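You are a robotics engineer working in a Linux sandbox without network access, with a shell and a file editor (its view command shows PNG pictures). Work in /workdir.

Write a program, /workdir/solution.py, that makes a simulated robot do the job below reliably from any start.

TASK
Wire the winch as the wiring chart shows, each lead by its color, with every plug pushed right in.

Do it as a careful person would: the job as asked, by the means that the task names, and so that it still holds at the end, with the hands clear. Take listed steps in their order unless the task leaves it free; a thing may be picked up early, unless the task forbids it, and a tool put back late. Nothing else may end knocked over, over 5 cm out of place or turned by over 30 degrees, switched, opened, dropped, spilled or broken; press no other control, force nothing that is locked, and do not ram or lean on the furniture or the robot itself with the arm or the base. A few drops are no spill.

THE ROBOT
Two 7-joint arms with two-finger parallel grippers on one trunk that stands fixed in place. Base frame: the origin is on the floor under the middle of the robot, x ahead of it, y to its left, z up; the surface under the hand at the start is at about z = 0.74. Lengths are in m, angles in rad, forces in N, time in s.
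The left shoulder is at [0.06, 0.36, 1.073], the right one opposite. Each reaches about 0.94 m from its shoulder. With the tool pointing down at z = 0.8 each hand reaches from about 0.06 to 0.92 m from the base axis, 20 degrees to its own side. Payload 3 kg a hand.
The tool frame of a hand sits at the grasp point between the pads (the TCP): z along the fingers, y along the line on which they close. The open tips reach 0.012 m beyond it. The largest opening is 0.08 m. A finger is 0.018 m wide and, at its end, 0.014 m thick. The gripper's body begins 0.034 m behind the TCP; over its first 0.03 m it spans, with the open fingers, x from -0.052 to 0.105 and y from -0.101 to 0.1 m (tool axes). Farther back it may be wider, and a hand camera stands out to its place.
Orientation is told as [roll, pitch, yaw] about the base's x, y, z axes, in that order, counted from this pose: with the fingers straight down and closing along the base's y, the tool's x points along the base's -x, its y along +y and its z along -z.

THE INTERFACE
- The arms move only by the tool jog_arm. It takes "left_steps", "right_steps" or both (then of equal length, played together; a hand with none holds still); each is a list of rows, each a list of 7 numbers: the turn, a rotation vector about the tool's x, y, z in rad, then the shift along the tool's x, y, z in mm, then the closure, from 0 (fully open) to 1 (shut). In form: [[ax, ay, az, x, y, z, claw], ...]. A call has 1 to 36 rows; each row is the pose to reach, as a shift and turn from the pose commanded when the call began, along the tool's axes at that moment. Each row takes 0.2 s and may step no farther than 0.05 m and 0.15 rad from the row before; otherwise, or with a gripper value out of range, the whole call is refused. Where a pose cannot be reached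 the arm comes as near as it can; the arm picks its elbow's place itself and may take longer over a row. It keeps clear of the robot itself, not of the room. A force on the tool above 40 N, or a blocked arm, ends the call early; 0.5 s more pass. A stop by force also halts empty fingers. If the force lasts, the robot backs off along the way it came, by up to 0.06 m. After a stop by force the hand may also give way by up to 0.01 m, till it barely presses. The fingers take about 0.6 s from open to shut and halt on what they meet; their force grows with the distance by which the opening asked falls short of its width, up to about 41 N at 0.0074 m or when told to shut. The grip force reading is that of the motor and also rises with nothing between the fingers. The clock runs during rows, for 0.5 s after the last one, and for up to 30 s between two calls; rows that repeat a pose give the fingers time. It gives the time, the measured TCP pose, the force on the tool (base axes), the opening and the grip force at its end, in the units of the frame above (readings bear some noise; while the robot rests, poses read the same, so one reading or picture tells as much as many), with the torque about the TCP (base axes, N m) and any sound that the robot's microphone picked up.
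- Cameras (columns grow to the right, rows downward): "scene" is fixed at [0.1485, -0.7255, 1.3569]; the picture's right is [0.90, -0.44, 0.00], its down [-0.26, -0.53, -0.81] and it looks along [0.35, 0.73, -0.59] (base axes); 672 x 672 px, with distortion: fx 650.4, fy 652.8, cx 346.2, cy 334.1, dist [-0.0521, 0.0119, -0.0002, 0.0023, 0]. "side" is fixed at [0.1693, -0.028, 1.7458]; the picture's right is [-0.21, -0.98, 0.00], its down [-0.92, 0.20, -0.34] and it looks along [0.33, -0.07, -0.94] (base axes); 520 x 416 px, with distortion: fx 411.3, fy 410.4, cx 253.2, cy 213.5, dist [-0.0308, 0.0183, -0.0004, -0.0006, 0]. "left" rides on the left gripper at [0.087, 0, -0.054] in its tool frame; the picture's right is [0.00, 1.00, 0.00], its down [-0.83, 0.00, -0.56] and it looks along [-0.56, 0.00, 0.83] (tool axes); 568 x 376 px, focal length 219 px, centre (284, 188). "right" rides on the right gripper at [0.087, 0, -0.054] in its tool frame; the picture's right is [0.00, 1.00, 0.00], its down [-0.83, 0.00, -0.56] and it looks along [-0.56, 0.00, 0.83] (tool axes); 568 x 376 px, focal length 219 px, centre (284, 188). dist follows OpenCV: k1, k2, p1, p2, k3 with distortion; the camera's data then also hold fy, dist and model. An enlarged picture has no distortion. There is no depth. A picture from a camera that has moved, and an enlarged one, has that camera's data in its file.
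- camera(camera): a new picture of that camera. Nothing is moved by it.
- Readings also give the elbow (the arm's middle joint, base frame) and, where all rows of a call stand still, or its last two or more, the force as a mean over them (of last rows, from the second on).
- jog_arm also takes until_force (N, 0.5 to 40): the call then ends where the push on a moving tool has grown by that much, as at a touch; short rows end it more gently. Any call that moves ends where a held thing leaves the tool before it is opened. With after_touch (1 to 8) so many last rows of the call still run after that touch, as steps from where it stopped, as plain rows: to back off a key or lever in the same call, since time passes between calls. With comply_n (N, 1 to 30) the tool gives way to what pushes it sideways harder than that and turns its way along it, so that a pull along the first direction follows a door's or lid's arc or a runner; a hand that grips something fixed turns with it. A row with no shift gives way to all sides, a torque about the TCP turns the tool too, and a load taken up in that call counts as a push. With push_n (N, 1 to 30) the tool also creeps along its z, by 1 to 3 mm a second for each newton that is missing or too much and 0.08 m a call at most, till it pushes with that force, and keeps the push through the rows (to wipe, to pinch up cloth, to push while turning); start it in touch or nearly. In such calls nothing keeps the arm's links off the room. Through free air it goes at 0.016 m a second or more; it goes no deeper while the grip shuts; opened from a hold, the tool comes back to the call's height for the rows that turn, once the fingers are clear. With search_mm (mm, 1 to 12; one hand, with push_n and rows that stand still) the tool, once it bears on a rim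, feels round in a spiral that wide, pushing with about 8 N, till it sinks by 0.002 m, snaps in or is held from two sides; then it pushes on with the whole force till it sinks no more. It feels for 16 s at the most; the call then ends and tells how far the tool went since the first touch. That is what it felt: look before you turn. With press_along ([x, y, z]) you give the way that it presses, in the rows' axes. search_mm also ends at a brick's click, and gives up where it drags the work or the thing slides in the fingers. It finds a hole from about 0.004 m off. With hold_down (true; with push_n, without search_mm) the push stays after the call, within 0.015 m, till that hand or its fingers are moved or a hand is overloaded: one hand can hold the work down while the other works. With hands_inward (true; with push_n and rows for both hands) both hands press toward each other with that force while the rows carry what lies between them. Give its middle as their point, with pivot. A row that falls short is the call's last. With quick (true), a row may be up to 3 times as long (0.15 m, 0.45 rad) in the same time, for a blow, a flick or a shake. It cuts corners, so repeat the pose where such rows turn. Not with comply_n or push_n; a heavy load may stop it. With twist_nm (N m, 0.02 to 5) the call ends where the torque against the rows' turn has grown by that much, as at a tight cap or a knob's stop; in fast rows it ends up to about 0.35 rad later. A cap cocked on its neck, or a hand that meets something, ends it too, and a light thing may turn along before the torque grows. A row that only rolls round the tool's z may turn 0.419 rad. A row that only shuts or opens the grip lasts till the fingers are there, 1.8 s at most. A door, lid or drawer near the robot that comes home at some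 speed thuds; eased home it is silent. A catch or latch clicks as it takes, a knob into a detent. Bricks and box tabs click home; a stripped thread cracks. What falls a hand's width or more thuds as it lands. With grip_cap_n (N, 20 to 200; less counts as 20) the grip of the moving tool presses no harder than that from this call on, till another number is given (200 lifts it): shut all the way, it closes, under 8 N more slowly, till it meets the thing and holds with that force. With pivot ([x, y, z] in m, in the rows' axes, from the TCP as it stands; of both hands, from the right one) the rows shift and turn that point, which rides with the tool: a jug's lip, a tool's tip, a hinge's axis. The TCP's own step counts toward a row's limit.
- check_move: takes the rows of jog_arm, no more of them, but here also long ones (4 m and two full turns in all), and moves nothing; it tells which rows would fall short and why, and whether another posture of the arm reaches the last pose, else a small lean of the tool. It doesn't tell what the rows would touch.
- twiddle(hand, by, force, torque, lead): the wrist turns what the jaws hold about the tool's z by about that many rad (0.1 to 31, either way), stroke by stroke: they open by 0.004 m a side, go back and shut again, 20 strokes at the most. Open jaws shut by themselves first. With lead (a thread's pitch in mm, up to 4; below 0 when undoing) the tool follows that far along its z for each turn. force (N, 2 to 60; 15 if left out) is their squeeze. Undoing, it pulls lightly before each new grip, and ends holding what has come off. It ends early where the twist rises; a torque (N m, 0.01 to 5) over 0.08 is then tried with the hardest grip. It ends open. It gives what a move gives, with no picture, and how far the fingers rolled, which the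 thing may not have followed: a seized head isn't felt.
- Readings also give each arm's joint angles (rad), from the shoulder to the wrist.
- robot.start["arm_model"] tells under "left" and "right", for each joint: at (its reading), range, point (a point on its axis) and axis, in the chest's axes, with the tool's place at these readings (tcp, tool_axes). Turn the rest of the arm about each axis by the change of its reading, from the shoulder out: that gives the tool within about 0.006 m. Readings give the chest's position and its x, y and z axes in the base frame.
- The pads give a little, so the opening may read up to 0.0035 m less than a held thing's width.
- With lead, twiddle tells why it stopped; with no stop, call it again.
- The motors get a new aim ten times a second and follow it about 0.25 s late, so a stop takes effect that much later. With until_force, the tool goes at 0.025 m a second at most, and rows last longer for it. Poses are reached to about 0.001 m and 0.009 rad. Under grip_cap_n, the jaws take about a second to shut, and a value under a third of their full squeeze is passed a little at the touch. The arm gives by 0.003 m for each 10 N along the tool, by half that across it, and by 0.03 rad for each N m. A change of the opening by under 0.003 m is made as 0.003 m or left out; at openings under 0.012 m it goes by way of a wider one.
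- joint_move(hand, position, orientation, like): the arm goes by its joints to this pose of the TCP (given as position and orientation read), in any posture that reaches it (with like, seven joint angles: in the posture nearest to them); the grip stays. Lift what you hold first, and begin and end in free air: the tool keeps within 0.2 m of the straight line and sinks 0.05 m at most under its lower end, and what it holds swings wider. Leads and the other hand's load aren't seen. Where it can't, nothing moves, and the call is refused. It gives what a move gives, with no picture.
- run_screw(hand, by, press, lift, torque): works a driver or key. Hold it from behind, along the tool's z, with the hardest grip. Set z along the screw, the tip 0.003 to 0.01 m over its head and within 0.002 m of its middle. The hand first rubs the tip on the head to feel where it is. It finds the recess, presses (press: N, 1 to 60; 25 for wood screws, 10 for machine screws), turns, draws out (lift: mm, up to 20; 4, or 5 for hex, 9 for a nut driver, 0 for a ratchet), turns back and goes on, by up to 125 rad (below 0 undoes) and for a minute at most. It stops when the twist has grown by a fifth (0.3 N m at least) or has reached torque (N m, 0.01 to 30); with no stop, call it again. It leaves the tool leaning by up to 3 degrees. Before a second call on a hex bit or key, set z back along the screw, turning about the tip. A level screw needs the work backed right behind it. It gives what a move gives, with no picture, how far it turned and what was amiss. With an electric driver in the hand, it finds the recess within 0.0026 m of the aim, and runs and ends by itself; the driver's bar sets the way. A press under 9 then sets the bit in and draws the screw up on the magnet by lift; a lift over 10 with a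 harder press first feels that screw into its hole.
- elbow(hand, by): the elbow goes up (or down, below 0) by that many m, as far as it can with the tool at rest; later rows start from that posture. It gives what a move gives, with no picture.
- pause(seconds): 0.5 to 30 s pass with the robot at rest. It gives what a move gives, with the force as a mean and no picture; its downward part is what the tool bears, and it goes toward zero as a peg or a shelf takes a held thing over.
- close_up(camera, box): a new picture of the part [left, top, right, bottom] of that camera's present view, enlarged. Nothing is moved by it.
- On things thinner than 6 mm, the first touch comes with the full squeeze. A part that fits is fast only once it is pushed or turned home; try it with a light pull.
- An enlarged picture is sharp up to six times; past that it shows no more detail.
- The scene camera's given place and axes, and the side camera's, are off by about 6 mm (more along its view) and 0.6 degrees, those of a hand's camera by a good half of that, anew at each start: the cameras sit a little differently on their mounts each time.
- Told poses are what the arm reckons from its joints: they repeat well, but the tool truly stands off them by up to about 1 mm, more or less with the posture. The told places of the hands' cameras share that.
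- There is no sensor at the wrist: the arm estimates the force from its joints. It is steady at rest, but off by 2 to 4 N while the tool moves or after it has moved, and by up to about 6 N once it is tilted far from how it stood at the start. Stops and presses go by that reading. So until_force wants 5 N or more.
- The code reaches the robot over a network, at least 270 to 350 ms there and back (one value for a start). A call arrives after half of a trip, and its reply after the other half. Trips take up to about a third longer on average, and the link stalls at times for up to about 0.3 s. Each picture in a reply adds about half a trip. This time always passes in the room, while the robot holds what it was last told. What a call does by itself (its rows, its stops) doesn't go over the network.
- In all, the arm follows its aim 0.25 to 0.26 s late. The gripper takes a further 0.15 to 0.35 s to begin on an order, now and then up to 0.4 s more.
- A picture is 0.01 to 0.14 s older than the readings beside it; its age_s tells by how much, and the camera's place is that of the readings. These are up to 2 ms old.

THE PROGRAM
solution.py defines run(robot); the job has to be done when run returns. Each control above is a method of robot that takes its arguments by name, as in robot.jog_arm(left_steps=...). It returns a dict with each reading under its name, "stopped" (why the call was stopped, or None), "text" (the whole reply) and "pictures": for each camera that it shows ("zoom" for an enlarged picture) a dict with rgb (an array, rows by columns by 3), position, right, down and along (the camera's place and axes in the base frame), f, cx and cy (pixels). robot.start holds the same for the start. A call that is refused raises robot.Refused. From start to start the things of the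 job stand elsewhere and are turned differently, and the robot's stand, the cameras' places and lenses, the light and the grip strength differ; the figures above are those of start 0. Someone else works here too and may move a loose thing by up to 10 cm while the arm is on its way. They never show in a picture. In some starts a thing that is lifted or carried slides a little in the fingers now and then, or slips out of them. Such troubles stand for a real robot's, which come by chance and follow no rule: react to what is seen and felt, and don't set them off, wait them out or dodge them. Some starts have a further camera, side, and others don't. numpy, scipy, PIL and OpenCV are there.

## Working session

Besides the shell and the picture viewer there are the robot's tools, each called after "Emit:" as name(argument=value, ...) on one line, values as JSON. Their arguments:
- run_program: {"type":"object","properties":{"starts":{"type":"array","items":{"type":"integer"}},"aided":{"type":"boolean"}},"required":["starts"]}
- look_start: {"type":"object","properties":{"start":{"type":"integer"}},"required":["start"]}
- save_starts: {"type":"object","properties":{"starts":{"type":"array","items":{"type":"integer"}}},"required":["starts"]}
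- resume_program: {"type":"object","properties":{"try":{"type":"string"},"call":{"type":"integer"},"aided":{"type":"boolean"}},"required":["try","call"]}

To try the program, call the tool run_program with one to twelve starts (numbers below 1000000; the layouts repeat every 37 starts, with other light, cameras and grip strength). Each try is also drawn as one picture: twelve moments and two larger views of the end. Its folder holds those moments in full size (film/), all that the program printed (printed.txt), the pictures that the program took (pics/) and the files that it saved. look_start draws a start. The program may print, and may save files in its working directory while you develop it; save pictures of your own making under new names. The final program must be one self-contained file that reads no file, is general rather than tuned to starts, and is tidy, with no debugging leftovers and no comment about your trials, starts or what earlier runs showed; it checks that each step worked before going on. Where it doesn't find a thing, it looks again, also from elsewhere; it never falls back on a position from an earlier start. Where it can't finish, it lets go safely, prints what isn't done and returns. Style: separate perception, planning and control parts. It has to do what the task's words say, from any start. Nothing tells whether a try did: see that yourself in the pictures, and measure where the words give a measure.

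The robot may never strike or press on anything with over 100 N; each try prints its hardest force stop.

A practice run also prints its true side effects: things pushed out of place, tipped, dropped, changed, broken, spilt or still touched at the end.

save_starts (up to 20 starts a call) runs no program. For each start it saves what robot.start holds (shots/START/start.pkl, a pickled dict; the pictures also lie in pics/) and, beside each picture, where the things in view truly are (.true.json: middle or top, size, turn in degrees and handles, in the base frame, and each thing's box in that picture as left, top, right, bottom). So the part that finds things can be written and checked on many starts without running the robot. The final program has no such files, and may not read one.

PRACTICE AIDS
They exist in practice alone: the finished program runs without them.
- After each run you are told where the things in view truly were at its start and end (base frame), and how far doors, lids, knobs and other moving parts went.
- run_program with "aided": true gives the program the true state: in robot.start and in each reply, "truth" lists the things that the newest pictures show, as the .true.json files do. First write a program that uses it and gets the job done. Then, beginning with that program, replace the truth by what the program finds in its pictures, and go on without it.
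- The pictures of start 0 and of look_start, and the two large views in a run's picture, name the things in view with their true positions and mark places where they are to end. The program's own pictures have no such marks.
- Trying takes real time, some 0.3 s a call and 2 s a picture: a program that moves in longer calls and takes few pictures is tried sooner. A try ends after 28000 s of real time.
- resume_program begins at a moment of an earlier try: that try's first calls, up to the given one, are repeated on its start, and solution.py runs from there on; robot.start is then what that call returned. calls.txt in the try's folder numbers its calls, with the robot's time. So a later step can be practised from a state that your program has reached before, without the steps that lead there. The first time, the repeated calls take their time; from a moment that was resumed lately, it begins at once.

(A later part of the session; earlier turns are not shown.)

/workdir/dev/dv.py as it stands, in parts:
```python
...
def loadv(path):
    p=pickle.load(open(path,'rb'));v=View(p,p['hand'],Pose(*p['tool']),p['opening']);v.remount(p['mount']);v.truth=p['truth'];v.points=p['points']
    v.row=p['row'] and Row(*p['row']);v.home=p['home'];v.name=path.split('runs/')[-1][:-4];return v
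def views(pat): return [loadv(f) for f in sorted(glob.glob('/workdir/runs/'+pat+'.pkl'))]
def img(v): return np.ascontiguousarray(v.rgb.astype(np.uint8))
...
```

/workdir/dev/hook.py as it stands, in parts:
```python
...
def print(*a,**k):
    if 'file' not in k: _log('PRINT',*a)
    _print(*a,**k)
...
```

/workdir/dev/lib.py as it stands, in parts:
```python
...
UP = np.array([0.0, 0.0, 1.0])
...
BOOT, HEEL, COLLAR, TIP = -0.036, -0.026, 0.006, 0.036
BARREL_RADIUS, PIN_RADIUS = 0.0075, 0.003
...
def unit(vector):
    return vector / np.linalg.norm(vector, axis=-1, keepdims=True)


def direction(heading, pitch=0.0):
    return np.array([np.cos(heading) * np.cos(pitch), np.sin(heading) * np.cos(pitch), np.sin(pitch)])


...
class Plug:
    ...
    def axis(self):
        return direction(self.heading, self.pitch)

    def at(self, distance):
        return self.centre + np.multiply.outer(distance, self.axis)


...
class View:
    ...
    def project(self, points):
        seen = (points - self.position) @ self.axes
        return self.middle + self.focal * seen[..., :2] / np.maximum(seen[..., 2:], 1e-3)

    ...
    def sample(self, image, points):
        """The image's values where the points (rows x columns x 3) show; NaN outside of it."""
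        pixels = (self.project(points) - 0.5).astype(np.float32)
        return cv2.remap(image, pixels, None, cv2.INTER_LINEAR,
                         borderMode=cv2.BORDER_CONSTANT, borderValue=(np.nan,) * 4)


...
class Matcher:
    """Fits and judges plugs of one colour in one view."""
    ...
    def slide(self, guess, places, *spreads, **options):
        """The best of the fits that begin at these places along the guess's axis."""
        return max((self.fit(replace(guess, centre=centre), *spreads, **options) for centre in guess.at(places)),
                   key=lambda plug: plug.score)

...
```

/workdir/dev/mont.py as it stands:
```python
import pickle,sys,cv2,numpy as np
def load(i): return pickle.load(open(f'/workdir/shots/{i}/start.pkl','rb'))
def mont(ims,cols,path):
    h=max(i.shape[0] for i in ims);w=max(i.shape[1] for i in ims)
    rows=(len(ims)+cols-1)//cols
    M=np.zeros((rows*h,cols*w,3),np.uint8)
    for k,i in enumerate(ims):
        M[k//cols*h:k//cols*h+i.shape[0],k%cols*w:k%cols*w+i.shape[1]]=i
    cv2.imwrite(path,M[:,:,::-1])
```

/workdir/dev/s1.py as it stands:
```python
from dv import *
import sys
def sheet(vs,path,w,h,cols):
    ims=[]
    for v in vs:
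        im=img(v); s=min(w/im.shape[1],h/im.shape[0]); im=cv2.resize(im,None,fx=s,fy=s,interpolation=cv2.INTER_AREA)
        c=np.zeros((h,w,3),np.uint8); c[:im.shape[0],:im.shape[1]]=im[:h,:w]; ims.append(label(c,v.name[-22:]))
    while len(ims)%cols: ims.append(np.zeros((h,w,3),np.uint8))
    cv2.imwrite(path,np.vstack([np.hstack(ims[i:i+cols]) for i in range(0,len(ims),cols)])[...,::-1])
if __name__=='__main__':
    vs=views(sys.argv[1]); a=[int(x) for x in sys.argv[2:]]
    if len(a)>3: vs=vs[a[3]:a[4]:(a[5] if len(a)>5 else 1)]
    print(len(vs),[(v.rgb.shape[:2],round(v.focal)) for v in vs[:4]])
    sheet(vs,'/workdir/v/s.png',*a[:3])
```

View /workdir/v/s.png

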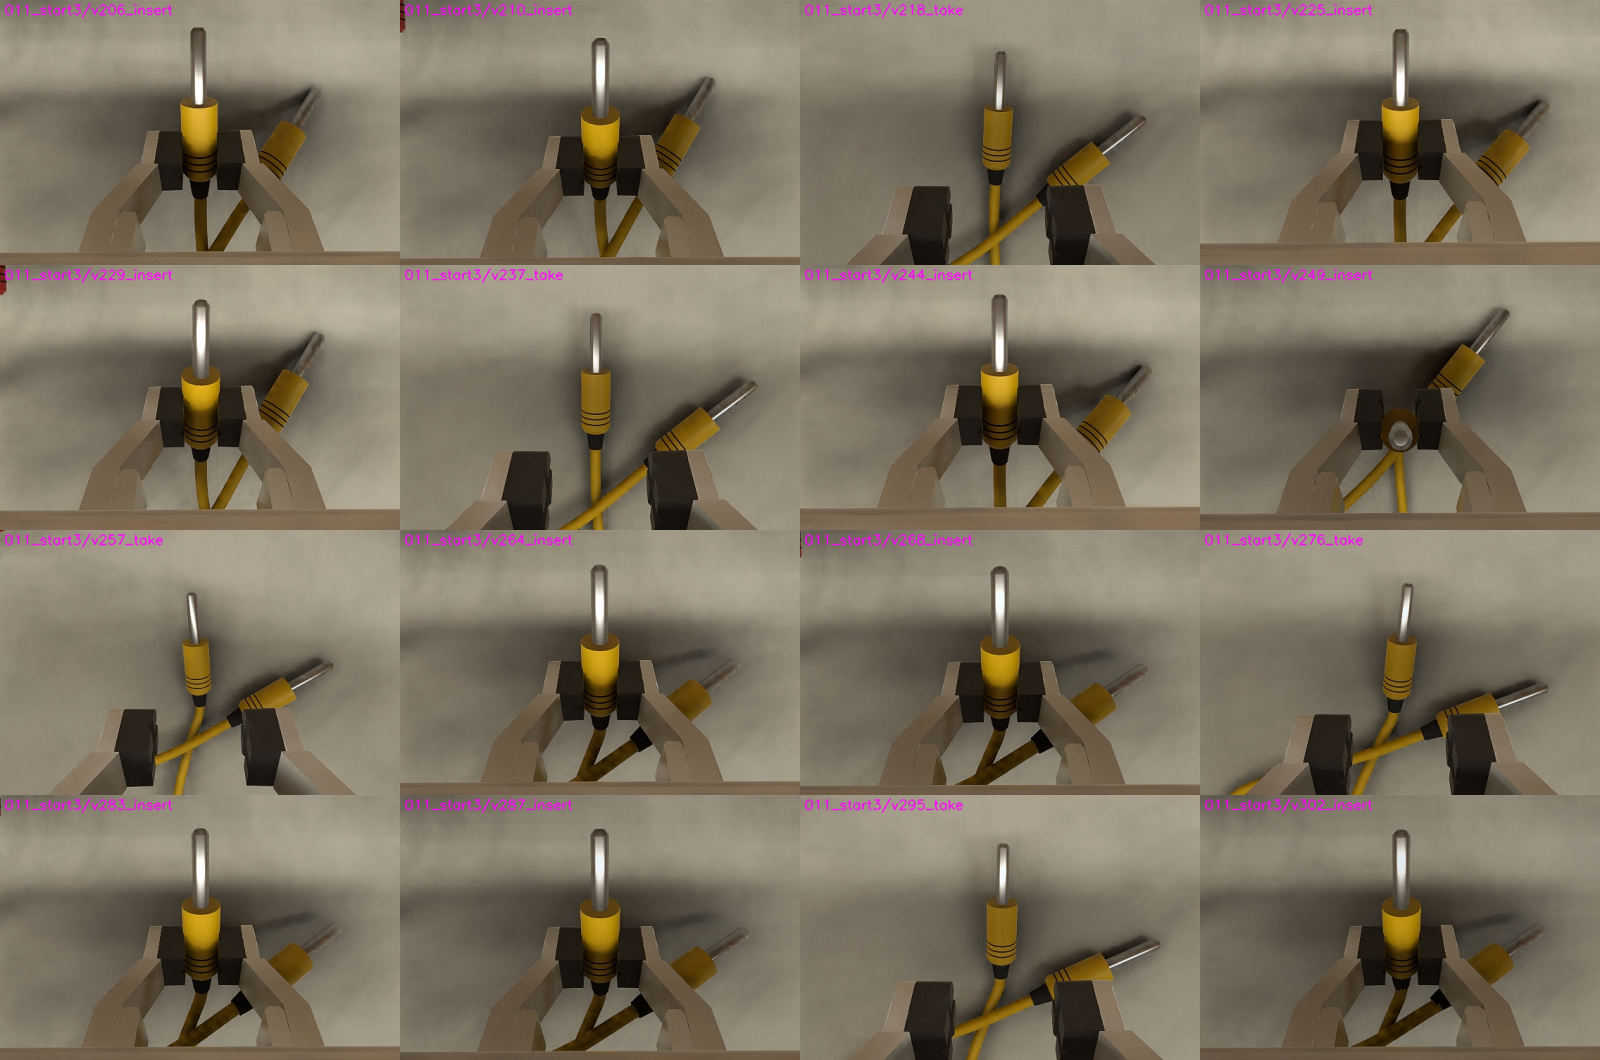

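```bash
cd /workdir/dev; awk '/^72 /{p=1} /^175 /{p=0} p' ../runs/011_start34/log.txt | grep -E "measure_|first touch|PRINT|look|scan_table|seating" | sed -E 's/ q \[[^]]*\] real [0-9]+//' | cut -c1-250 | head -60; python s1.py '011_start34/v1[0-7]*[et]' 400 265 4 0 16
```

```text
78 look v078_insert f=354
    measure_held 0.3s <green [0.7156, 0.2961, 0.7736] h=0.9 p=0.0 s=0.23>  TRUE [([0.717, 0.296, 0.781], 2.0, 104), ([0.668, 0.197, 0.747], -21.0, 90)]
80 jog5 l t 156.8 [0.7418, 0.301, 0.7997] [0.0, 0.497, -3.129] w 0.0126 F [-12.3, -1.1, -2.3] ['the left tool went since the first touch: [0.0032, 0.0056, 0.0026]']
82 look v082_insert f=385
    measure_held 0.3s <green [0.7167, 0.295, 0.7868] h=0.6 p=16.8 s=0.23>  TRUE [([0.72, 0.295, 0.793], 9.0, 115), ([0.678, 0.183, 0.747], -37.0, 90)]
PRINT The green plug did not go in; taking it anew.
88 look v088_find f=219
    scan_table 0.8s [<yellow [0.6547, 0.5499, 0.7475] h=-0.3 p=0.0 s=1.00>, <green [0.6769, 0.1908, 0.7475] h=-18.4 p=0.0 s=1.00>, <green [0.6664, 0.2948, 0.7475] h=1.7 p=0.0 s=1.00>, <blue [0.66, 0.4342, 0.7475] h=-4.0 p=0.0 s=1.00>, <blue [0.621, 0
90 look v090_take f=465
    scan_table 0.6s [<green [0.6656, 0.2939, 0.7475] h=2.1 p=0.0 s=1.00>, <blue [0.6203, 0.3181, 0.7475] h=-27.3 p=0.0 s=1.00>, <green [0.6766, 0.1901, 0.7475] h=-17.9 p=0.0 s=0.80>] 
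    measure_plug 0.1s <green [0.6658, 0.2939, 0.7485] h=2.0 p=-0.1 s=0.21>  TRUE [([0.667, 0.294, 0.747], 1.0, 90), ([0.676, 0.189, 0.747], -18.0, 90)]
97 look v097_insert f=356
    measure_held 0.2s <green [0.7185, 0.2956, 0.7796] h=0.3 p=0.0 s=0.29>  TRUE [([0.719, 0.296, 0.78], 0.0, 90), ([0.676, 0.188, 0.747], -19.0, 90)]
99 jog5 l t 194.0 [0.7699, 0.2947, 0.7915] [0.005, 0.473, -3.138] w 0.0129 F [-5.9, -2.9, 2.9] ['the left tool went since the first touch: [0.0191, -0.0002, 0.0008]', 'heard: snap', 'stopped in row 5 (left hand): it sank and bears again, or is held f
102 look v102_inspect f=572
    seating_gap 0.1s -0.0015122555830064497  TRUE [([0.784, 0.295, 0.782], 0.0, 90), ([0.682, 0.177, 0.747], -44.0, 90)]
104 look v104_find f=219
    scan_table 0.7s [<yellow [0.6271, 0.4219, 0.7475] h=-25.8 p=0.0 s=1.00>, <green [0.6809, 0.177, 0.7475] h=-43.4 p=0.0 s=1.00>, <blue [0.5918, 0.3274, 0.7475] h=-35.3 p=0.0 s=0.91>, <blue [0.649, 0.4338, 0.7475] h=-13.0 p=0.0 s=0.74>, <black [0.72
106 look v106_take f=392
    scan_table 0.5s [<green [0.6809, 0.1768, 0.7475] h=-42.9 p=0.0 s=1.00>] 
    measure_plug 0.1s <green [0.681, 0.1768, 0.7481] h=-42.8 p=1.3 s=0.24>  TRUE [([0.784, 0.295, 0.782], 0.0, 90), ([0.682, 0.177, 0.747], -44.0, 90)]
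113 look v113_insert f=354
    measure_held 0.2s <green [0.7176, 0.0402, 0.7803] h=0.3 p=0.0 s=0.29>  TRUE [([0.784, 0.295, 0.782], 0.0, 90), ([0.719, 0.041, 0.782], 1.0, 92)]
115 jog5 l t 224.4 [0.7679, 0.0396, 0.7901] [-0.003, 0.434, 3.142] w 0.0129 F [-1.3, 0.3, 0.5] ['the left tool went since the first touch: [0.0289, -0.0005, 0.0006]', 'heard: snap', 'stopped in row 5 (left hand): it sank and bears again, or is held f
PRINT Trying again: the left hand fell short: out of reach.
120 look v120_inspect f=572
    seating_gap 0.1s 0.00047289024812842027  TRUE [([0.784, 0.295, 0.782], 0.0, 90), ([0.784, 0.04, 0.782], 0.0, 90)]
122 look v122_find f=219
    scan_table 0.6s [<black [0.7347, -0.1592, 0.7475] h=-10.9 p=0.0 s=1.00>, <black [0.7226, -0.222, 0.7475] h=-11.1 p=0.0 s=1.00>, <red [0.6954, -0.3243, 0.7475] h=-10.9 p=0.0 s=0.95>, <red [0.6839, -0.3871, 0.7475] h=-10.6 p=0.0 s=0.89>] 
127 look v127_take f=465
    scan_table 0.6s [<black [0.7355, -0.1606, 0.7475] h=-10.9 p=0.0 s=0.58>] 
    measure_plug 0.1s <black [0.7354, -0.1606, 0.7487] h=-10.9 p=-0.4 s=0.26>  TRUE [([0.736, -0.16, 0.747], -11.0, 90), ([0.723, -0.223, 0.747], -11.0, 90)]
134 look v134_insert f=350
    measure_held 0.3s None  TRUE [([0.719, -0.004, 0.782], 0.0, 90), ([0.644, -0.137, 0.747], -41.0, 90)]
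PRINT The black plug did not go in; taking it anew.
140 look v140_find f=219
    scan_table 0.6s [<blue [0.5915, 0.3287, 0.7475] h=-35.1 p=0.0 s=1.00>, <black [0.6617, -0.0074, 0.7475] h=0.2 p=0.0 s=1.00>, <black [0.6438, -0.1333, 0.7475] h=-26.8 p=0.0 s=1.00>, <blue [0.6492, 0.4357, 0.7475] h=-13.5 p=0.0 s=0.72>] 
142 look v142_take f=542
    scan_table 0.5s [] 
    measure_plug 0.0s None  TRUE [([0.661, -0.007, 0.747], 0.0, 90), ([0.642, -0.133, 0.747], -27.0, 90)]
PRINT Trying again: the black plug is not where it was.
146 look v146_find f=219
    scan_table 0.6s [<black [0.6423, -0.1324, 0.7475] h=-26.7 p=0.0 s=1.00>, <black [0.6603, -0.0061, 0.7475] h=0.3 p=0.0 s=1.00>, <red [0.6968, -0.3263, 0.7475] h=-10.6 p=0.0 s=0.97>, <red [0.6853, -0.3895, 0.7475] h=-10.8 p=0.0 s=0.90>] 
148 look v148_take f=545
    scan_table 0.5s [] 
    measure_plug 0.0s None  TRUE [([0.661, -0.007, 0.747], 0.0, 90), ([0.642, -0.133, 0.747], -27.0, 90)]
PRINT Trying again: the black plug is not where it was.
152 look v152_find f=219
    scan_table 0.6s [<black [0.6609, -0.007, 0.7475] h=0.3 p=0.0 s=1.00>, <black [0.6429, -0.1332, 0.7475] h=-26.8 p=0.0 s=1.00>, <red [0.697, -0.3268, 0.7475] h=-11.1 p=0.0 s=0.84>, <red [0.6853, -0.3898, 0.7475] h=-10.4 p=0.0 s=0.62>] 
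154 look v154_take f=545
    scan_table 0.5s [] 
    measure_plug 0.0s None  TRUE [([0.661, -0.007, 0.747], 0.0, 90), ([0.642, -0.133, 0.747], -27.0, 90)]
PRINT Trying again: the black plug is not where it was.
158 look v158_find f=219
    scan_table 0.6s [<blue [0.592, 0.3288, 0.7475] h=-35.5 p=0.0 s=1.00>, <black [0.6621, -0.0072, 0.7475] h=0.3 p=0.0 s=1.00>, <black [0.6439, -0.1332, 0.7475] h=-27.0 p=0.0 s=1.00>, <blue [0.6497, 0.4361, 0.7475] h=-13.3 p=0.0 s=0.76>] 
160 look v160_take f=545
    scan_table 0.5s [] 
    measure_plug 0.0s None  TRUE [([0.661, -0.007, 0.747], 0.0, 90), ([0.642, -0.133, 0.747], -27.0, 90)]
PRINT Trying again: the black plug is not where it was.
164 look v164_find f=219
13 [((376, 568), 572), ((376, 568), 392), ((376, 568), 354), ((376, 568), 572)]
```

View /workdir/v/s.png

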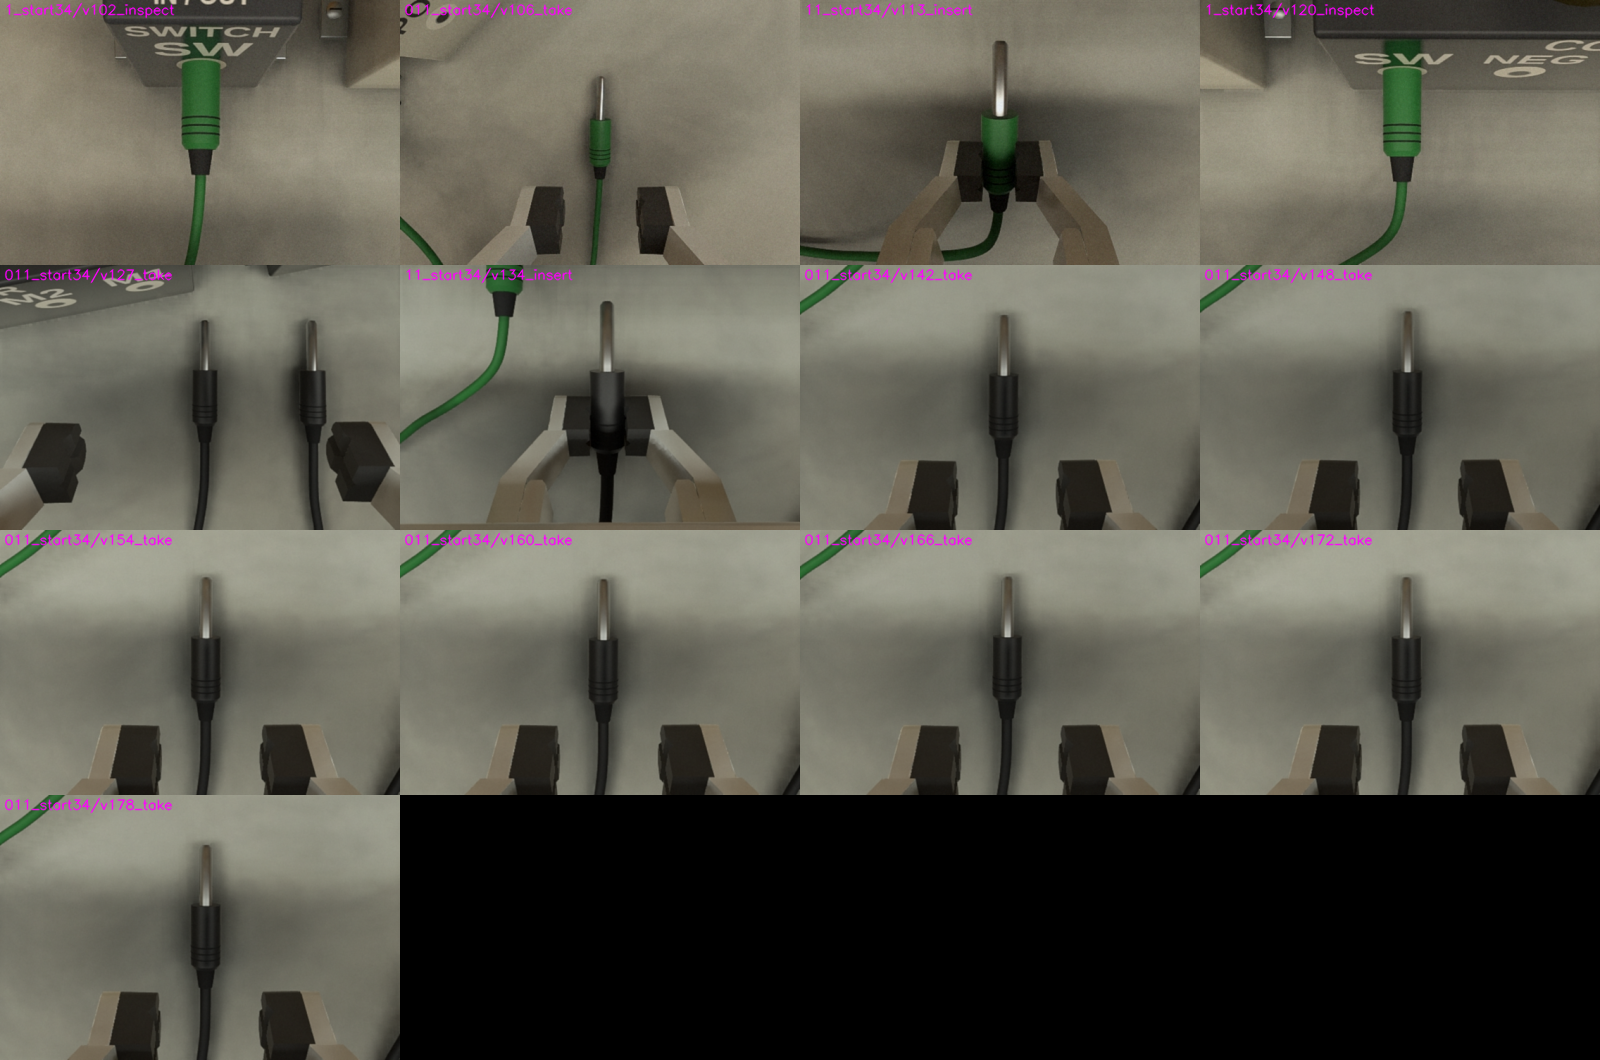

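```bash
cd /workdir/dev; cat p1.py | sed -n 1,60p; cat > t1.py <<'E'
from dv import *
vs=[loadv('/workdir/runs/'+n+'.pkl') for n in ('011_start3/v184_insert','011_start3/v302_insert','011_start34/v134_insert','011_start34/v078_insert','011_start34/v097_insert','011_start3/v054_insert')]
ims=[cv2.resize(img(v)[:300,284-45:284+45],None,fx=3,fy=3,interpolation=cv2.INTER_CUBIC) for v in vs]
cv2.imwrite('/workdir/v/s.png',np.hstack(ims)[...,::-1])
E
python t1.py
```

```text
# ---------------------------------------------------------------------------------------------
# Perception
# ---------------------------------------------------------------------------------------------

HUES = {"red": 1, "yellow": 47, "green": 130, "blue": 222}


class View:
    """A picture from a hand's camera, with the pose of the camera and of the hand."""

    def __init__(self, picture, hand, tool, opening):
        self.hand, self.tool, self.opening = hand, tool, opening
        self.rgb = np.asarray(picture["rgb"], np.float32)
        self.focal, self.middle = picture["f"], np.array([picture["cx"], picture["cy"]])
        self.told_position = np.array(picture["position"])
        self.told_axes = np.array([picture["right"], picture["down"], picture["along"]]).T
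        self.remount(np.zeros(6))

    def remount(self, error):
        """Corrects the camera's pose by a shift and a turn along its own axes."""
        self.position = self.told_position + self.told_axes @ error[:3]
        self.axes = self.told_axes @ Rotation.from_rotvec(error[3:]).as_matrix()

    def project(self, points):
        seen = (points - self.position) @ self.axes
        return self.middle + self.focal * seen[..., :2] / np.maximum(seen[..., 2:], 1e-3)

    def at_height(self, pixel, height):
        ray = self.axes @ np.append((pixel - self.middle) / self.focal, 1.0)
        return self.position + ray * (height - self.position[2]) / ray[2]

    def sample(self, image, points):
        """The image's values where the points (rows x columns x 3) show; NaN outside of it."""
        pixels = (self.project(points) - 0.5).astype(np.float32)
        return cv2.remap(image, pixels, None, cv2.INTER_LINEAR,
                         borderMode=cv2.BORDER_CONSTANT, borderValue=(np.nan,) * 4)


def lattice(middle, row_step, column_step, rows, columns):
    return (middle + np.arange(-rows, rows + 1)[:, None, None] * row_step
            + np.arange(-columns, columns + 1)[None, :, None] * column_step)


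def peaks(score, least, apart):
    return np.argwhere((score >= least) & (score == cv2.dilate(score, np.ones((apart, apart)))))


def spot_score(grey, radius):
    """Correlation with a dark spot of this radius (pixels) on a pale ground, as a socket shows it."""
    outer = radius * RING_RADIUS / HOLE_RADIUS
    span = np.arange(-np.ceil(outer), np.ceil(outer) + 1)
    distance = np.hypot(*np.meshgrid(span, span))
    weight = (distance <= outer) / np.sum(distance <= outer)
    shape = np.clip((distance / radius - 1) / 0.6, -0.5, 0.5)
    shape -= np.sum(shape * weight)
    shape /= np.sqrt(np.sum(shape ** 2 * weight))
    unseen = cv2.filter2D(np.isnan(grey).astype(np.float32), -1, weight) > 1e-4
    grey = np.nan_to_num(grey)
    variance = cv2.filter2D(grey ** 2, -1, weight) - cv2.filter2D(grey, -1, weight) ** 2
    score = cv2.filter2D(grey, -1, shape * weight) / np.sqrt(np.abs(variance) + 64)
```

View /workdir/v/s.png

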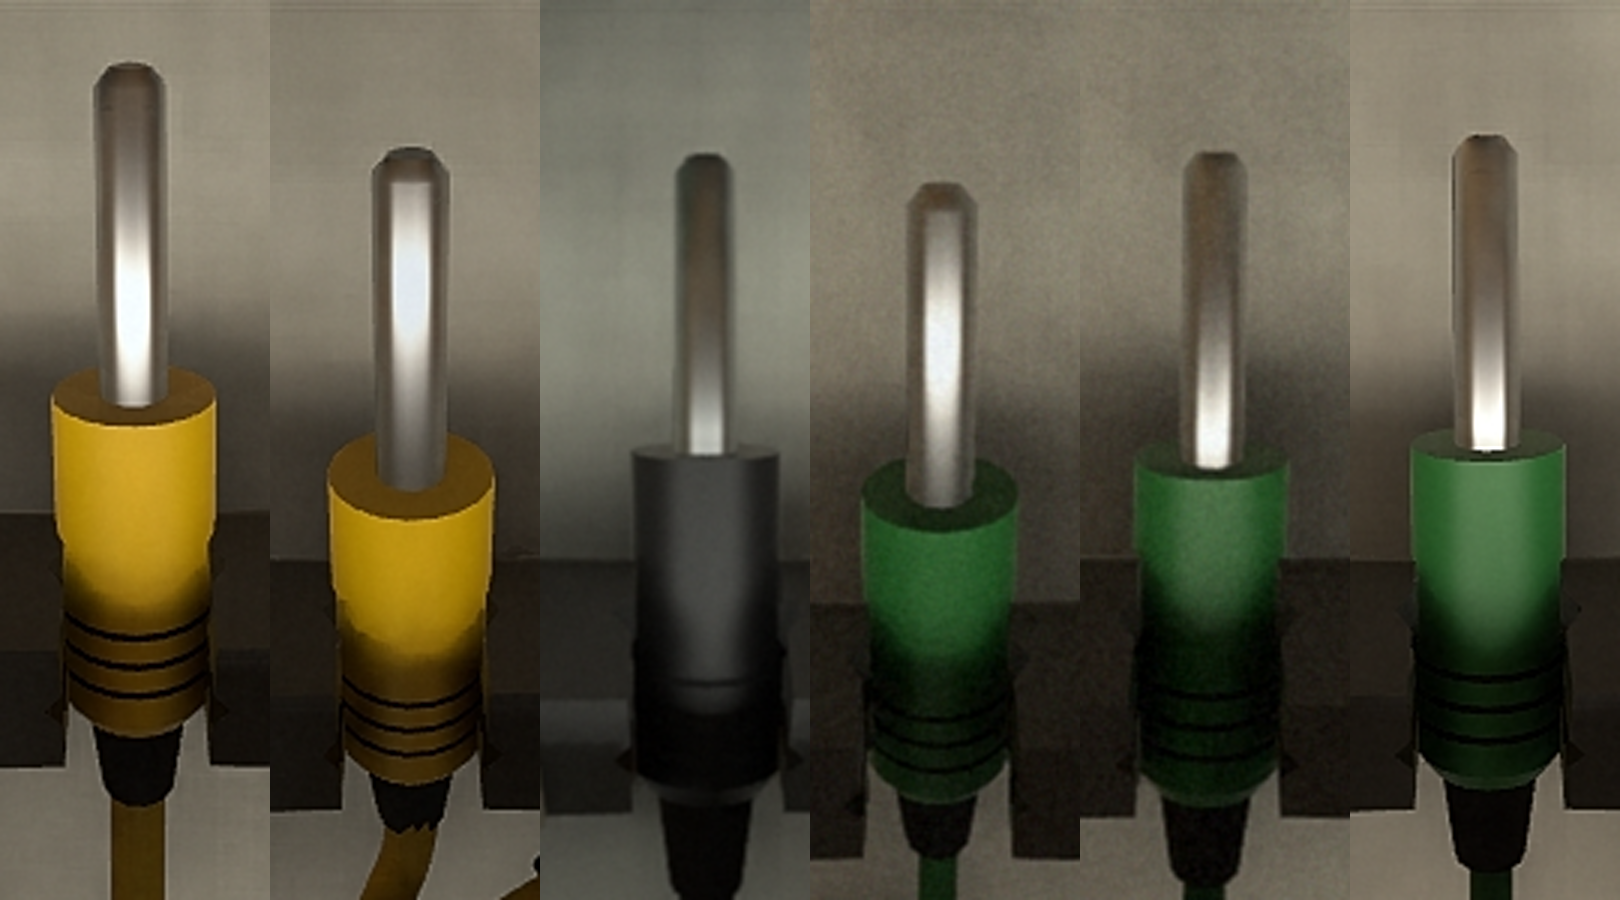

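```bash
cd /workdir/dev; cat stub.py | head -20; cat > hd.py <<'E'
from dv import *
def held_set(pats=('010*/v*connect','01[1-9]*/v*insert','0[2-9]*/v*insert')):
    out=[]
    for pat in pats:
        for v in views(pat):
            if not v.truth: continue
            c=[q for q in v.truth if 'bullet plug' in q['name']]
            if not c: continue
            q=min(c,key=lambda q:np.linalg.norm(np.array(q['centre'])-v.tool.position))
            if np.linalg.norm(np.array(q['centre'])-v.tool.position)>0.035 or v.opening>0.02: continue
            v.true=Plug(q['name'].split()[0],np.array(q['centre']),0.0,np.radians(q['tilt']-90))
            v.expected=Plug(v.true.colour,v.tool.position+0.016*v.row.inward-0.0073*UP,v.row.heading)
            out.append(v)
    return out
if __name__=='__main__':
    H=held_set(); print(len(H))
    import collections
    print(collections.Counter((v.name.split('/')[0],v.true.colour) for v in H))
    print(np.histogram([np.degrees(v.true.pitch) for v in H],bins=[-40,-10,-3,3,8,13,20,30,90]))
E
python hd.py
```

```text
from lib import *

def true_plugs(view):
    out=[]
    for t in view.truth or []:
        if 'plug' in t['name']:
            h=wrap(np.radians(t['yaw']+90)); pitch=np.radians(90-t['tilt'])
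            if abs(h)>2: h=wrap(h+np.pi); pitch=-pitch
            out.append(Plug(t['name'].split()[0],np.array(t['centre']),h,pitch))
    return out
def find_plugs(view,row,seated):
    return [p for p in true_plugs(view) if all(np.linalg.norm(p.centre-s.centre)>0.01 for s in seated)]
def measure_plug(view,overview,plug):
    c=[p for p in true_plugs(view) if p.colour==plug.colour and np.linalg.norm(p.centre-plug.centre)<0.03]
    return min(c,key=lambda p:np.linalg.norm(p.centre-plug.centre)) if c else None
def measure_held(view,plug):
    return plug
def seating_gap(view,plug):
    p=measure_plug(view,None,plug)
186
Counter({('011_start3', 'yellow'): 114, ('011_start34', 'black'): 16, ('011_start34', 'green'): 4, ('010_start0', 'green'): 2, ('010_start0', 'black'): 2, ('010_start0', 'red'): 2, ('010_start0', 'yellow'): 2, ('010_start0', 'blue'): 2, ('010_start1', 'black'): 2, ('010_start1', 'yellow'): 2, ('010_start1', 'blue'): 2, ('011_start1', 'green'): 2, ('011_start1', 'black'): 2, ('011_start1', 'red'): 2, ('011_start1', 'yellow'): 2, ('011_start1', 'blue'): 2, ('011_start3', 'green'): 2, ('011_start3', 'black'): 2, ('011_start3', 'red'): 2, ('011_start3', 'blue'): 2, ('011_start34', 'red'): 2, ('011_start34', 'yellow'): 2, ('011_start34', 'blue'): 2, ('011_start7', 'green'): 2, ('011_start7', 'black'): 2, ('011_start7', 'red'): 2, ('011_start7', 'yellow'): 2, ('011_start7', 'blue'): 2, ('010_start1', 'green'): 1, ('010_start1', 'red'): 1})
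(array([ 2,  5, 56,  5,  3, 70, 25, 20]), array([-40, -10,  -3,   3,   8,  13,  20,  30,  90]))
```

```bash
cd /workdir/dev; cat > e1.py <<'E'
from hd import *
import pickle,sys
def edges(parts='ptcfb'):
    E=[]
    def flank(places,radii): return [(p,r,90,0,1) for p,r in np.broadcast(places,radii)]
    def arc(p,r,angs): return [(p,r,a,1,0) for a in angs]
    if 'p' in parts: E+=flank(np.linspace(COLLAR+0.006,TIP-0.0025,8),PIN_RADIUS)
    if 't' in parts: E+=arc(TIP,0.0017,(170,150,130))+[(TIP-0.0008,0.0023,90,.7,.7)]*2
    if 'c' in parts: E+=arc(COLLAR,BARREL_RADIUS,(8,20,32,44,56,68))
    if 'f' in parts: E+=arc(COLLAR,BARREL_RADIUS,(115,130,145))
    if 'b' in parts: E+=flank(np.linspace(-0.002,COLLAR-0.001,4),BARREL_RADIUS)
    if 'o' in parts: E+=flank(np.linspace(BOOT+0.002,HEEL-0.004,3),np.linspace(0.0035,0.0041,3))+arc(BOOT,0.0033,(40,60))
    E=np.array([(p,r,s*np.radians(a),f,s*w) for p,r,a,f,w in E for s in(1,-1)])
    return E
def points(E,cam,centres,axes,step):
    place,r,phi,f,w=E.T[...,None]
    side=unit(np.cross(centres-cam,axes))[:,None]; axes=axes[:,None]
    toward=np.cross(side,axes)
    P=centres[:,None]+place*axes+r*(np.cos(phi)*toward+np.sin(phi)*side)
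    return P,step*(f*axes+w*side)
def sharp(v,g,E,c0=0.15,steps=(0.0012,0.0006,0.0003),n=300,rounds=6,sp=(0.002,0.0005,0.003),tn=(0.015,0.12)):
    L=np.log(v.rgb+15)
    cam=v.position
    frame=np.diag(sp)@[g.axis,direction(g.heading+np.pi/2),unit(cam-g.centre)]
    rnd,mean,spread=np.random.default_rng(0),np.zeros(5),np.eye(5)
    for step in np.repeat(steps,rounds):
        im=cv2.GaussianBlur(L,None,0.5*step*v.focal/0.09)
        t=rnd.multivariate_normal(mean,spread,n)
        C,A=g.centre+t[:,:3]@frame,[g.heading,g.pitch]+t[:,3:]*tn
        P,D=points(E,cam,C,direction(*A.T).T,step)
        d=np.nan_to_num(np.linalg.norm(v.sample(im,P+D)-v.sample(im,P-D),axis=-1))
        s=np.mean(d/(d+c0),axis=1)
        o=np.argsort(0.0005*np.sum(t**2,axis=1)-s); b=t[o[:n//7]]
        mean,spread=b.mean(0),(b-mean).T@(b-mean)/len(b)
    return Plug(g.colour,C[o[0]],*A[o[0]],s[o[0]])
def draw(v,p,E):
    k=3; im=cv2.resize(img(v),None,fx=k,fy=k,interpolation=cv2.INTER_CUBIC)
    P,D=points(E,v.position,p.centre[None],p.axis[None],0)
    for q in v.project(P[0]): cv2.circle(im,tuple(np.int32(np.round(q*k-0.5))),1,(255,0,255),-1)
    return im[:900,(284-45)*k:(284+45)*k]
if __name__=='__main__':
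    vs=[v for v in held_set() if v.name in('011_start3/v184_insert','011_start3/v302_insert','011_start34/v134_insert','011_start34/v078_insert','011_start34/v097_insert','011_start3/v054_insert')]
    ims=[]
    for v in vs:
        g=Matcher(v,v.true.colour).slide(v.expected,np.array([-0.008,0,0.008]),(0.003,0.0007,0.002),(0.015,0.12))
        t=time.time();p=sharp(v,g,edges())
        print(v.name,'%.2fs'%(time.time()-t),1000*(g.centre-v.true.centre),np.degrees(g.pitch).round(1),1000*(p.centre-v.true.centre),np.degrees([p.pitch,v.true.pitch]),p.score)
        ims.append(draw(v,p,edges('ptcfbo')))
    cv2.imwrite('/workdir/v/s.png',np.hstack(ims)[...,::-1])
E
python e1.py
```

```text
011_start3/v054_insert 0.19s [-0.7507 -0.2343  0.4402] 0.0 [ 0.2199 -0.248   4.5553] [-9.5794  0.    ] 0.6430495
011_start3/v184_insert 0.11s [-0.5846 -0.5607 -3.6382] 1.3 [-0.5998 -0.7229 -1.1289] [8.7107 9.    ] 0.8004215
011_start3/v302_insert 0.23s [-1.4222 -0.1628 -5.8042] 9.3 [-0.8248 -0.0058 -1.6484] [17.7256 18.    ] 0.7908939
011_start34/v078_insert 0.09s [-1.0524 -0.0066 -1.224 ] 11.6 [-1.0843  0.2841 -3.1258] [13.6272 14.    ] 0.6747866
011_start34/v097_insert 0.09s [-0.5224 -0.4276  0.3076] 1.7 [-0.7073 -0.1009 -3.3269] [0.0992 0.    ] 0.65784603
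011_start34/v134_insert 0.15s [-0.2178 -0.6735  1.5692] -1.9 [ 0.2529 -0.652   0.6252] [-0.8  0. ] 0.7389851
```

View /workdir/v/s.png

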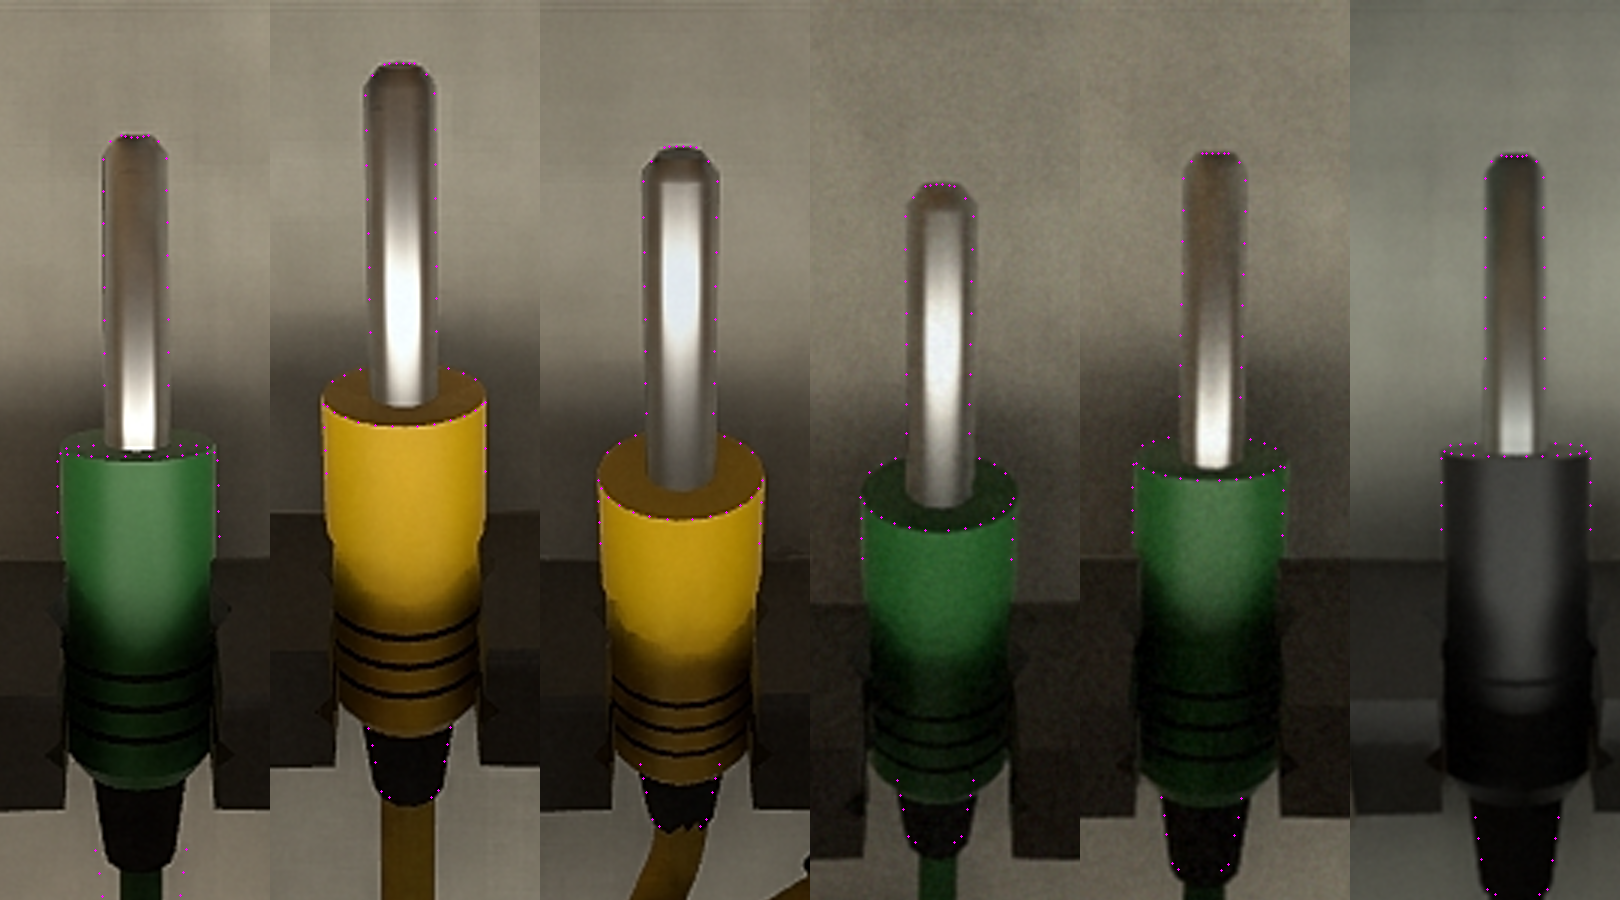

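```bash
cd /workdir/dev; cat > e2.py <<'E'
from e1 import *
import collections
H=held_set(); H=[v for i,v in enumerate(H) if not(v.name.startswith('011_start3/') and v.true.colour=='yellow' and i%4)]
H=[v for v in H if abs(v.true.pitch)<0.5]
try: G=pickle.load(open('G.pkl','rb'))
except: 
    G={v.name:Matcher(v,v.true.colour).slide(v.expected,np.array([-0.008,0,0.008]),(0.003,0.0007,0.002),(0.015,0.12)) for v in H}; pickle.dump(G,open('G.pkl','wb'))
def ev(f,show=False):
    R=collections.defaultdict(list);t=time.time()
    for v in H:
        p=f(v); e=np.r_[1000*(p.at(TIP)-v.true.at(TIP))[[0,2]],1000*(p.centre-v.true.centre)[2],np.degrees(p.pitch-v.true.pitch),p.score]
        R[v.name.split('/')[0]+v.hand[0]].append(e)
        if show and (abs(e[3])>3 or abs(e[1])>4): print('   ',v.name,v.true.colour,np.degrees(v.true.pitch),e.round(2))
    print('time',(time.time()-t)/len(H))
    for k,e in R.items(): print(k,len(e),np.median(e,0).round(2),np.std(e,0).round(2))
if __name__=='__main__':
    E=edges('ptcfbo')
    ev(lambda v:sharp(v,G[v.name],E),True)
E
python e2.py
```

```text
    010_start0/v085_connect green 0.0 [ 1.03 -5.17 -2.29 -4.58  0.63]
    010_start0/v122_connect black 0.0 [ 1.23 -4.21 -0.99 -5.14  0.6 ]
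    010_start1/v114_connect black 0.0 [-0.53 -4.24 -2.09 -3.42  0.64]
    010_start1/v132_connect black -4.0 [ 0.15 -2.28  0.51 -4.46  0.59]
    011_start1/v103_insert black 0.0 [ 0.23 -5.42 -2.86 -4.08  0.65]
    011_start3/v105_insert black 1.0 [-0.81 -2.47  0.47 -4.69  0.66]
    011_start3/v422_insert yellow 26.0 [-0.73 -4.9  -1.73 -5.49  0.71]
    011_start3/v603_insert yellow 20.0 [-0.95 -5.41 -3.33 -3.49  0.68]
    011_start3/v642_insert yellow 24.000000000000004 [-0.52 -2.84 -1.07 -3.04  0.74]
    011_start3/v866_insert yellow 21.0 [-2.03 -5.79 -4.67 -1.9   0.66]
    011_start34/v517_insert black 0.0 [-1.13 -3.62 -1.62 -3.19  0.69]
    011_start34/v532_insert black 12.000000000000002 [ -0.6  -11.5   -6.61  -7.87   0.64]
    011_start34/v555_insert black 13.0 [ -0.42 -20.29  -6.07 -22.78   0.6 ]
    011_start34/v573_insert black -27.0 [ 0.55  1.27 -0.52  3.15  0.65]
    011_start34/v699_insert black 22.0 [  0.27 -31.93 -11.68 -32.83   0.6 ]
    011_start34/v732_insert black -9.0 [-0.62 -0.37  2.38 -4.47  0.65]
    011_start7/v125_insert black 0.0 [-0.59 -5.07 -2.8  -3.62  0.66]
    011_start7/v142_insert black 0.0 [-0.49 -3.85 -1.74 -3.35  0.63]
time 0.10314737853183541
010_start0l 3 [ 1.07 -0.62 -0.32 -0.75  0.65] [0.24 2.32 1.19 1.87 0.03]
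010_start0r 7 [ 0.31 -1.88 -0.94 -1.48  0.68] [0.38 0.95 0.38 1.37 0.04]
010_start1l 5 [-0.13 -1.92 -1.13 -1.26  0.67] [0.23 0.92 0.84 1.4  0.07]
010_start1r 3 [ 0.27 -1.58 -1.06 -1.11  0.7 ] [0.29 0.19 0.15 0.21 0.02]
011_start1l 7 [ 0.22 -1.82 -1.16 -1.02  0.71] [0.13 1.29 0.69 1.08 0.04]
011_start1r 3 [ 0.83 -1.97 -1.31 -1.07  0.68] [0.3  0.39 0.29 0.17 0.03]
011_start3l 17 [-0.3  -2.13 -1.14 -1.34  0.79] [0.29 0.83 0.69 0.99 0.05]
011_start3r 15 [-1.27 -2.24 -1.45 -1.5   0.71] [0.44 1.59 1.12 1.32 0.04]
011_start34l 13 [-0.6  -3.07 -2.18 -1.46  0.69] [0.58 9.2  3.43 9.9  0.06]
011_start34r 10 [ 0.19  0.19  0.64 -0.72  0.73] [0.29 0.53 0.32 0.46 0.03]
011_start7l 3 [ 1.55 -1.96 -1.45 -1.02  0.72] [0.14 0.58 0.32 0.44 0.03]
011_start7r 7 [-0.27 -2.32 -1.62 -1.34  0.71] [0.25 1.08 0.55 1.04 0.04]
```

```bash
cd /workdir/dev; cat > e3.py <<'E'
from e2 import *
E=edges('ptcfbo')
extra=np.array([(p,r,s*np.radians(a),f,s*w) for p,r,a,f,w in [(COLLAR,0.003,20,1,0),(HEEL,0.0055,20,1,0),(HEEL,0.0055,60,1,0),(HEEL+0.002,0.0075,20,1,0),(-0.018,0.0075,10,1,0)] for s in (1,-1)])
EE=np.vstack([E,extra])
offs=np.arange(-40,41)*0.0001
acc=collections.defaultdict(list)
for v in H:
    if v.true.colour=='black' or abs(v.true.pitch)>0.06: continue
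    g=G[v.name]; ray=unit(g.centre-v.position); g=replace(g,centre=g.centre+ray*(v.true.centre[2]-g.centre[2])/ray[2],pitch=v.true.pitch)
    p=sharp(v,g,edges('ptc'),sp=(0.001,0.0005,0),tn=(0.015,0))
    L=cv2.GaussianBlur(np.log(v.rgb+15),None,0.5)
    P,D=points(EE,v.position,p.centre[None],p.axis[None],1.0)
    Q=P+offs[:,None,None]*D
    d=np.linalg.norm(v.sample(L,Q+0.0002*D)-v.sample(L,Q-0.0002*D),axis=-1)
    acc['d'].append(d/(d+0.3))
d=np.nanmean(acc['d'],0); d=(d[:,::2]+d[:,1::2])/2
for e,c in zip(EE[::2],d.T):
    pk=[(round(offs[i]*1000,1),round(float(c[i]),2)) for i in range(1,80) if c[i]>c[i-1] and c[i]>=c[i+1] and c[i]>0.15]
    print((e[:2]*1000).round(1),round(np.degrees(e[2])),e[3:],[(float(a),b) for a,b in pk])
E
python e3.py
```

```text
[12.  3.] 90 [0. 1.] [(-1.4, 0.68), (0.1, 0.36)]
[15.1  3. ] 90 [0. 1.] [(-1.4, 0.61), (-0.5, 0.29), (-0.2, 0.3)]
[18.1  3. ] 90 [0. 1.] [(-1.5, 0.47), (-0.5, 0.35)]
[21.2  3. ] 90 [0. 1.] [(-1.5, 0.31), (-0.6, 0.4), (0.0, 0.39)]
[24.3  3. ] 90 [0. 1.] [(-1.6, 0.19), (-0.5, 0.4), (0.0, 0.44)]
[27.4  3. ] 90 [0. 1.] [(0.0, 0.48)]
[30.4  3. ] 90 [0. 1.] [(0.0, 0.49)]
[33.5  3. ] 90 [0. 1.] [(-0.2, 0.49)]
[36.   1.7] 170 [1. 0.] [(-1.5, 0.29), (-0.3, 0.7)]
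[36.   1.7] 150 [1. 0.] [(-1.5, 0.27), (-0.3, 0.7)]
[36.   1.7] 130 [1. 0.] [(-1.5, 0.22), (-0.3, 0.68)]
[35.2  2.3] 90 [0.7 0.7] [(-0.3, 0.61)]
[35.2  2.3] 90 [0.7 0.7] [(-0.3, 0.61)]
[6.  7.5] 8 [1. 0.] [(0.2, 0.66), (1.4, 0.74)]
[6.  7.5] 20 [1. 0.] [(0.2, 0.64), (1.8, 0.4), (3.1, 0.15)]
[6.  7.5] 32 [1. 0.] [(0.2, 0.52), (3.6, 0.25)]
[6.  7.5] 44 [1. 0.] [(0.3, 0.46), (3.1, 0.27)]
[6.  7.5] 56 [1. 0.] [(0.2, 0.4), (2.3, 0.27)]
[6.  7.5] 68 [1. 0.] [(0.2, 0.32), (1.4, 0.26)]
[6.  7.5] 115 [1. 0.] [(-2.1, 0.36), (0.1, 0.3)]
[6.  7.5] 130 [1. 0.] [(-3.0, 0.4), (0.1, 0.32)]
[6.  7.5] 145 [1. 0.] [(-3.8, 0.42), (0.1, 0.31)]
[-2.   7.5] 90 [0. 1.] [(-3.3, 0.3), (-0.3, 0.49)]
[0.3 7.5] 90 [0. 1.] [(-3.7, 0.28), (-3.4, 0.28), (-3.2, 0.28), (-0.3, 0.49), (0.1, 0.46)]
[2.7 7.5] 90 [0. 1.] [(-3.5, 0.29), (-0.3, 0.5)]
[5.  7.5] 90 [0. 1.] [(0.1, 0.44)]
[-34.    3.5] 90 [0. 1.] [(-3.8, 0.17), (-3.5, 0.17), (-3.2, 0.17), (-2.8, 0.17), (-2.3, 0.17), (0.2, 0.63)]
[-32.    3.8] 90 [0. 1.] [(-3.8, 0.17), (-3.2, 0.19), (-2.7, 0.17), (-2.3, 0.17), (-1.6, 0.18), (0.2, 0.64), (3.5, 0.27)]
[-30.    4.1] 90 [0. 1.] [(-3.9, 0.17), (-2.8, 0.2), (-2.0, 0.27), (-1.0, 0.32), (0.1, 0.66), (3.3, 0.51)]
[-36.    3.3] 40 [1. 0.] [(0.2, 0.5), (2.3, 0.16), (2.8, 0.15), (3.5, 0.15)]
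[-36.    3.3] 60 [1. 0.] [(0.1, 0.53), (2.2, 0.21), (3.0, 0.2), (3.6, 0.19)]
[6. 3.] 20 [1. 0.] [(-1.2, 0.64), (0.0, 0.77)]
[-26.    5.5] 20 [1. 0.] [(-3.3, 0.15), (-2.8, 0.16), (-0.3, 0.59), (0.9, 0.4)]
[-26.    5.5] 60 [1. 0.] [(-2.4, 0.16), (0.3, 0.64), (2.0, 0.23), (3.5, 0.46)]
[-24.    7.5] 20 [1. 0.] [(-3.5, 0.17), (-2.8, 0.17), (-2.5, 0.17), (-0.7, 0.61), (0.3, 0.48), (1.6, 0.17), (2.0, 0.17), (3.5, 0.57)]
[-18.    7.5] 10 [1. 0.] [(-2.5, 0.61), (-2.1, 0.53), (-1.8, 0.56), (0.5, 0.6), (1.2, 0.55), (3.4, 0.61)]
```

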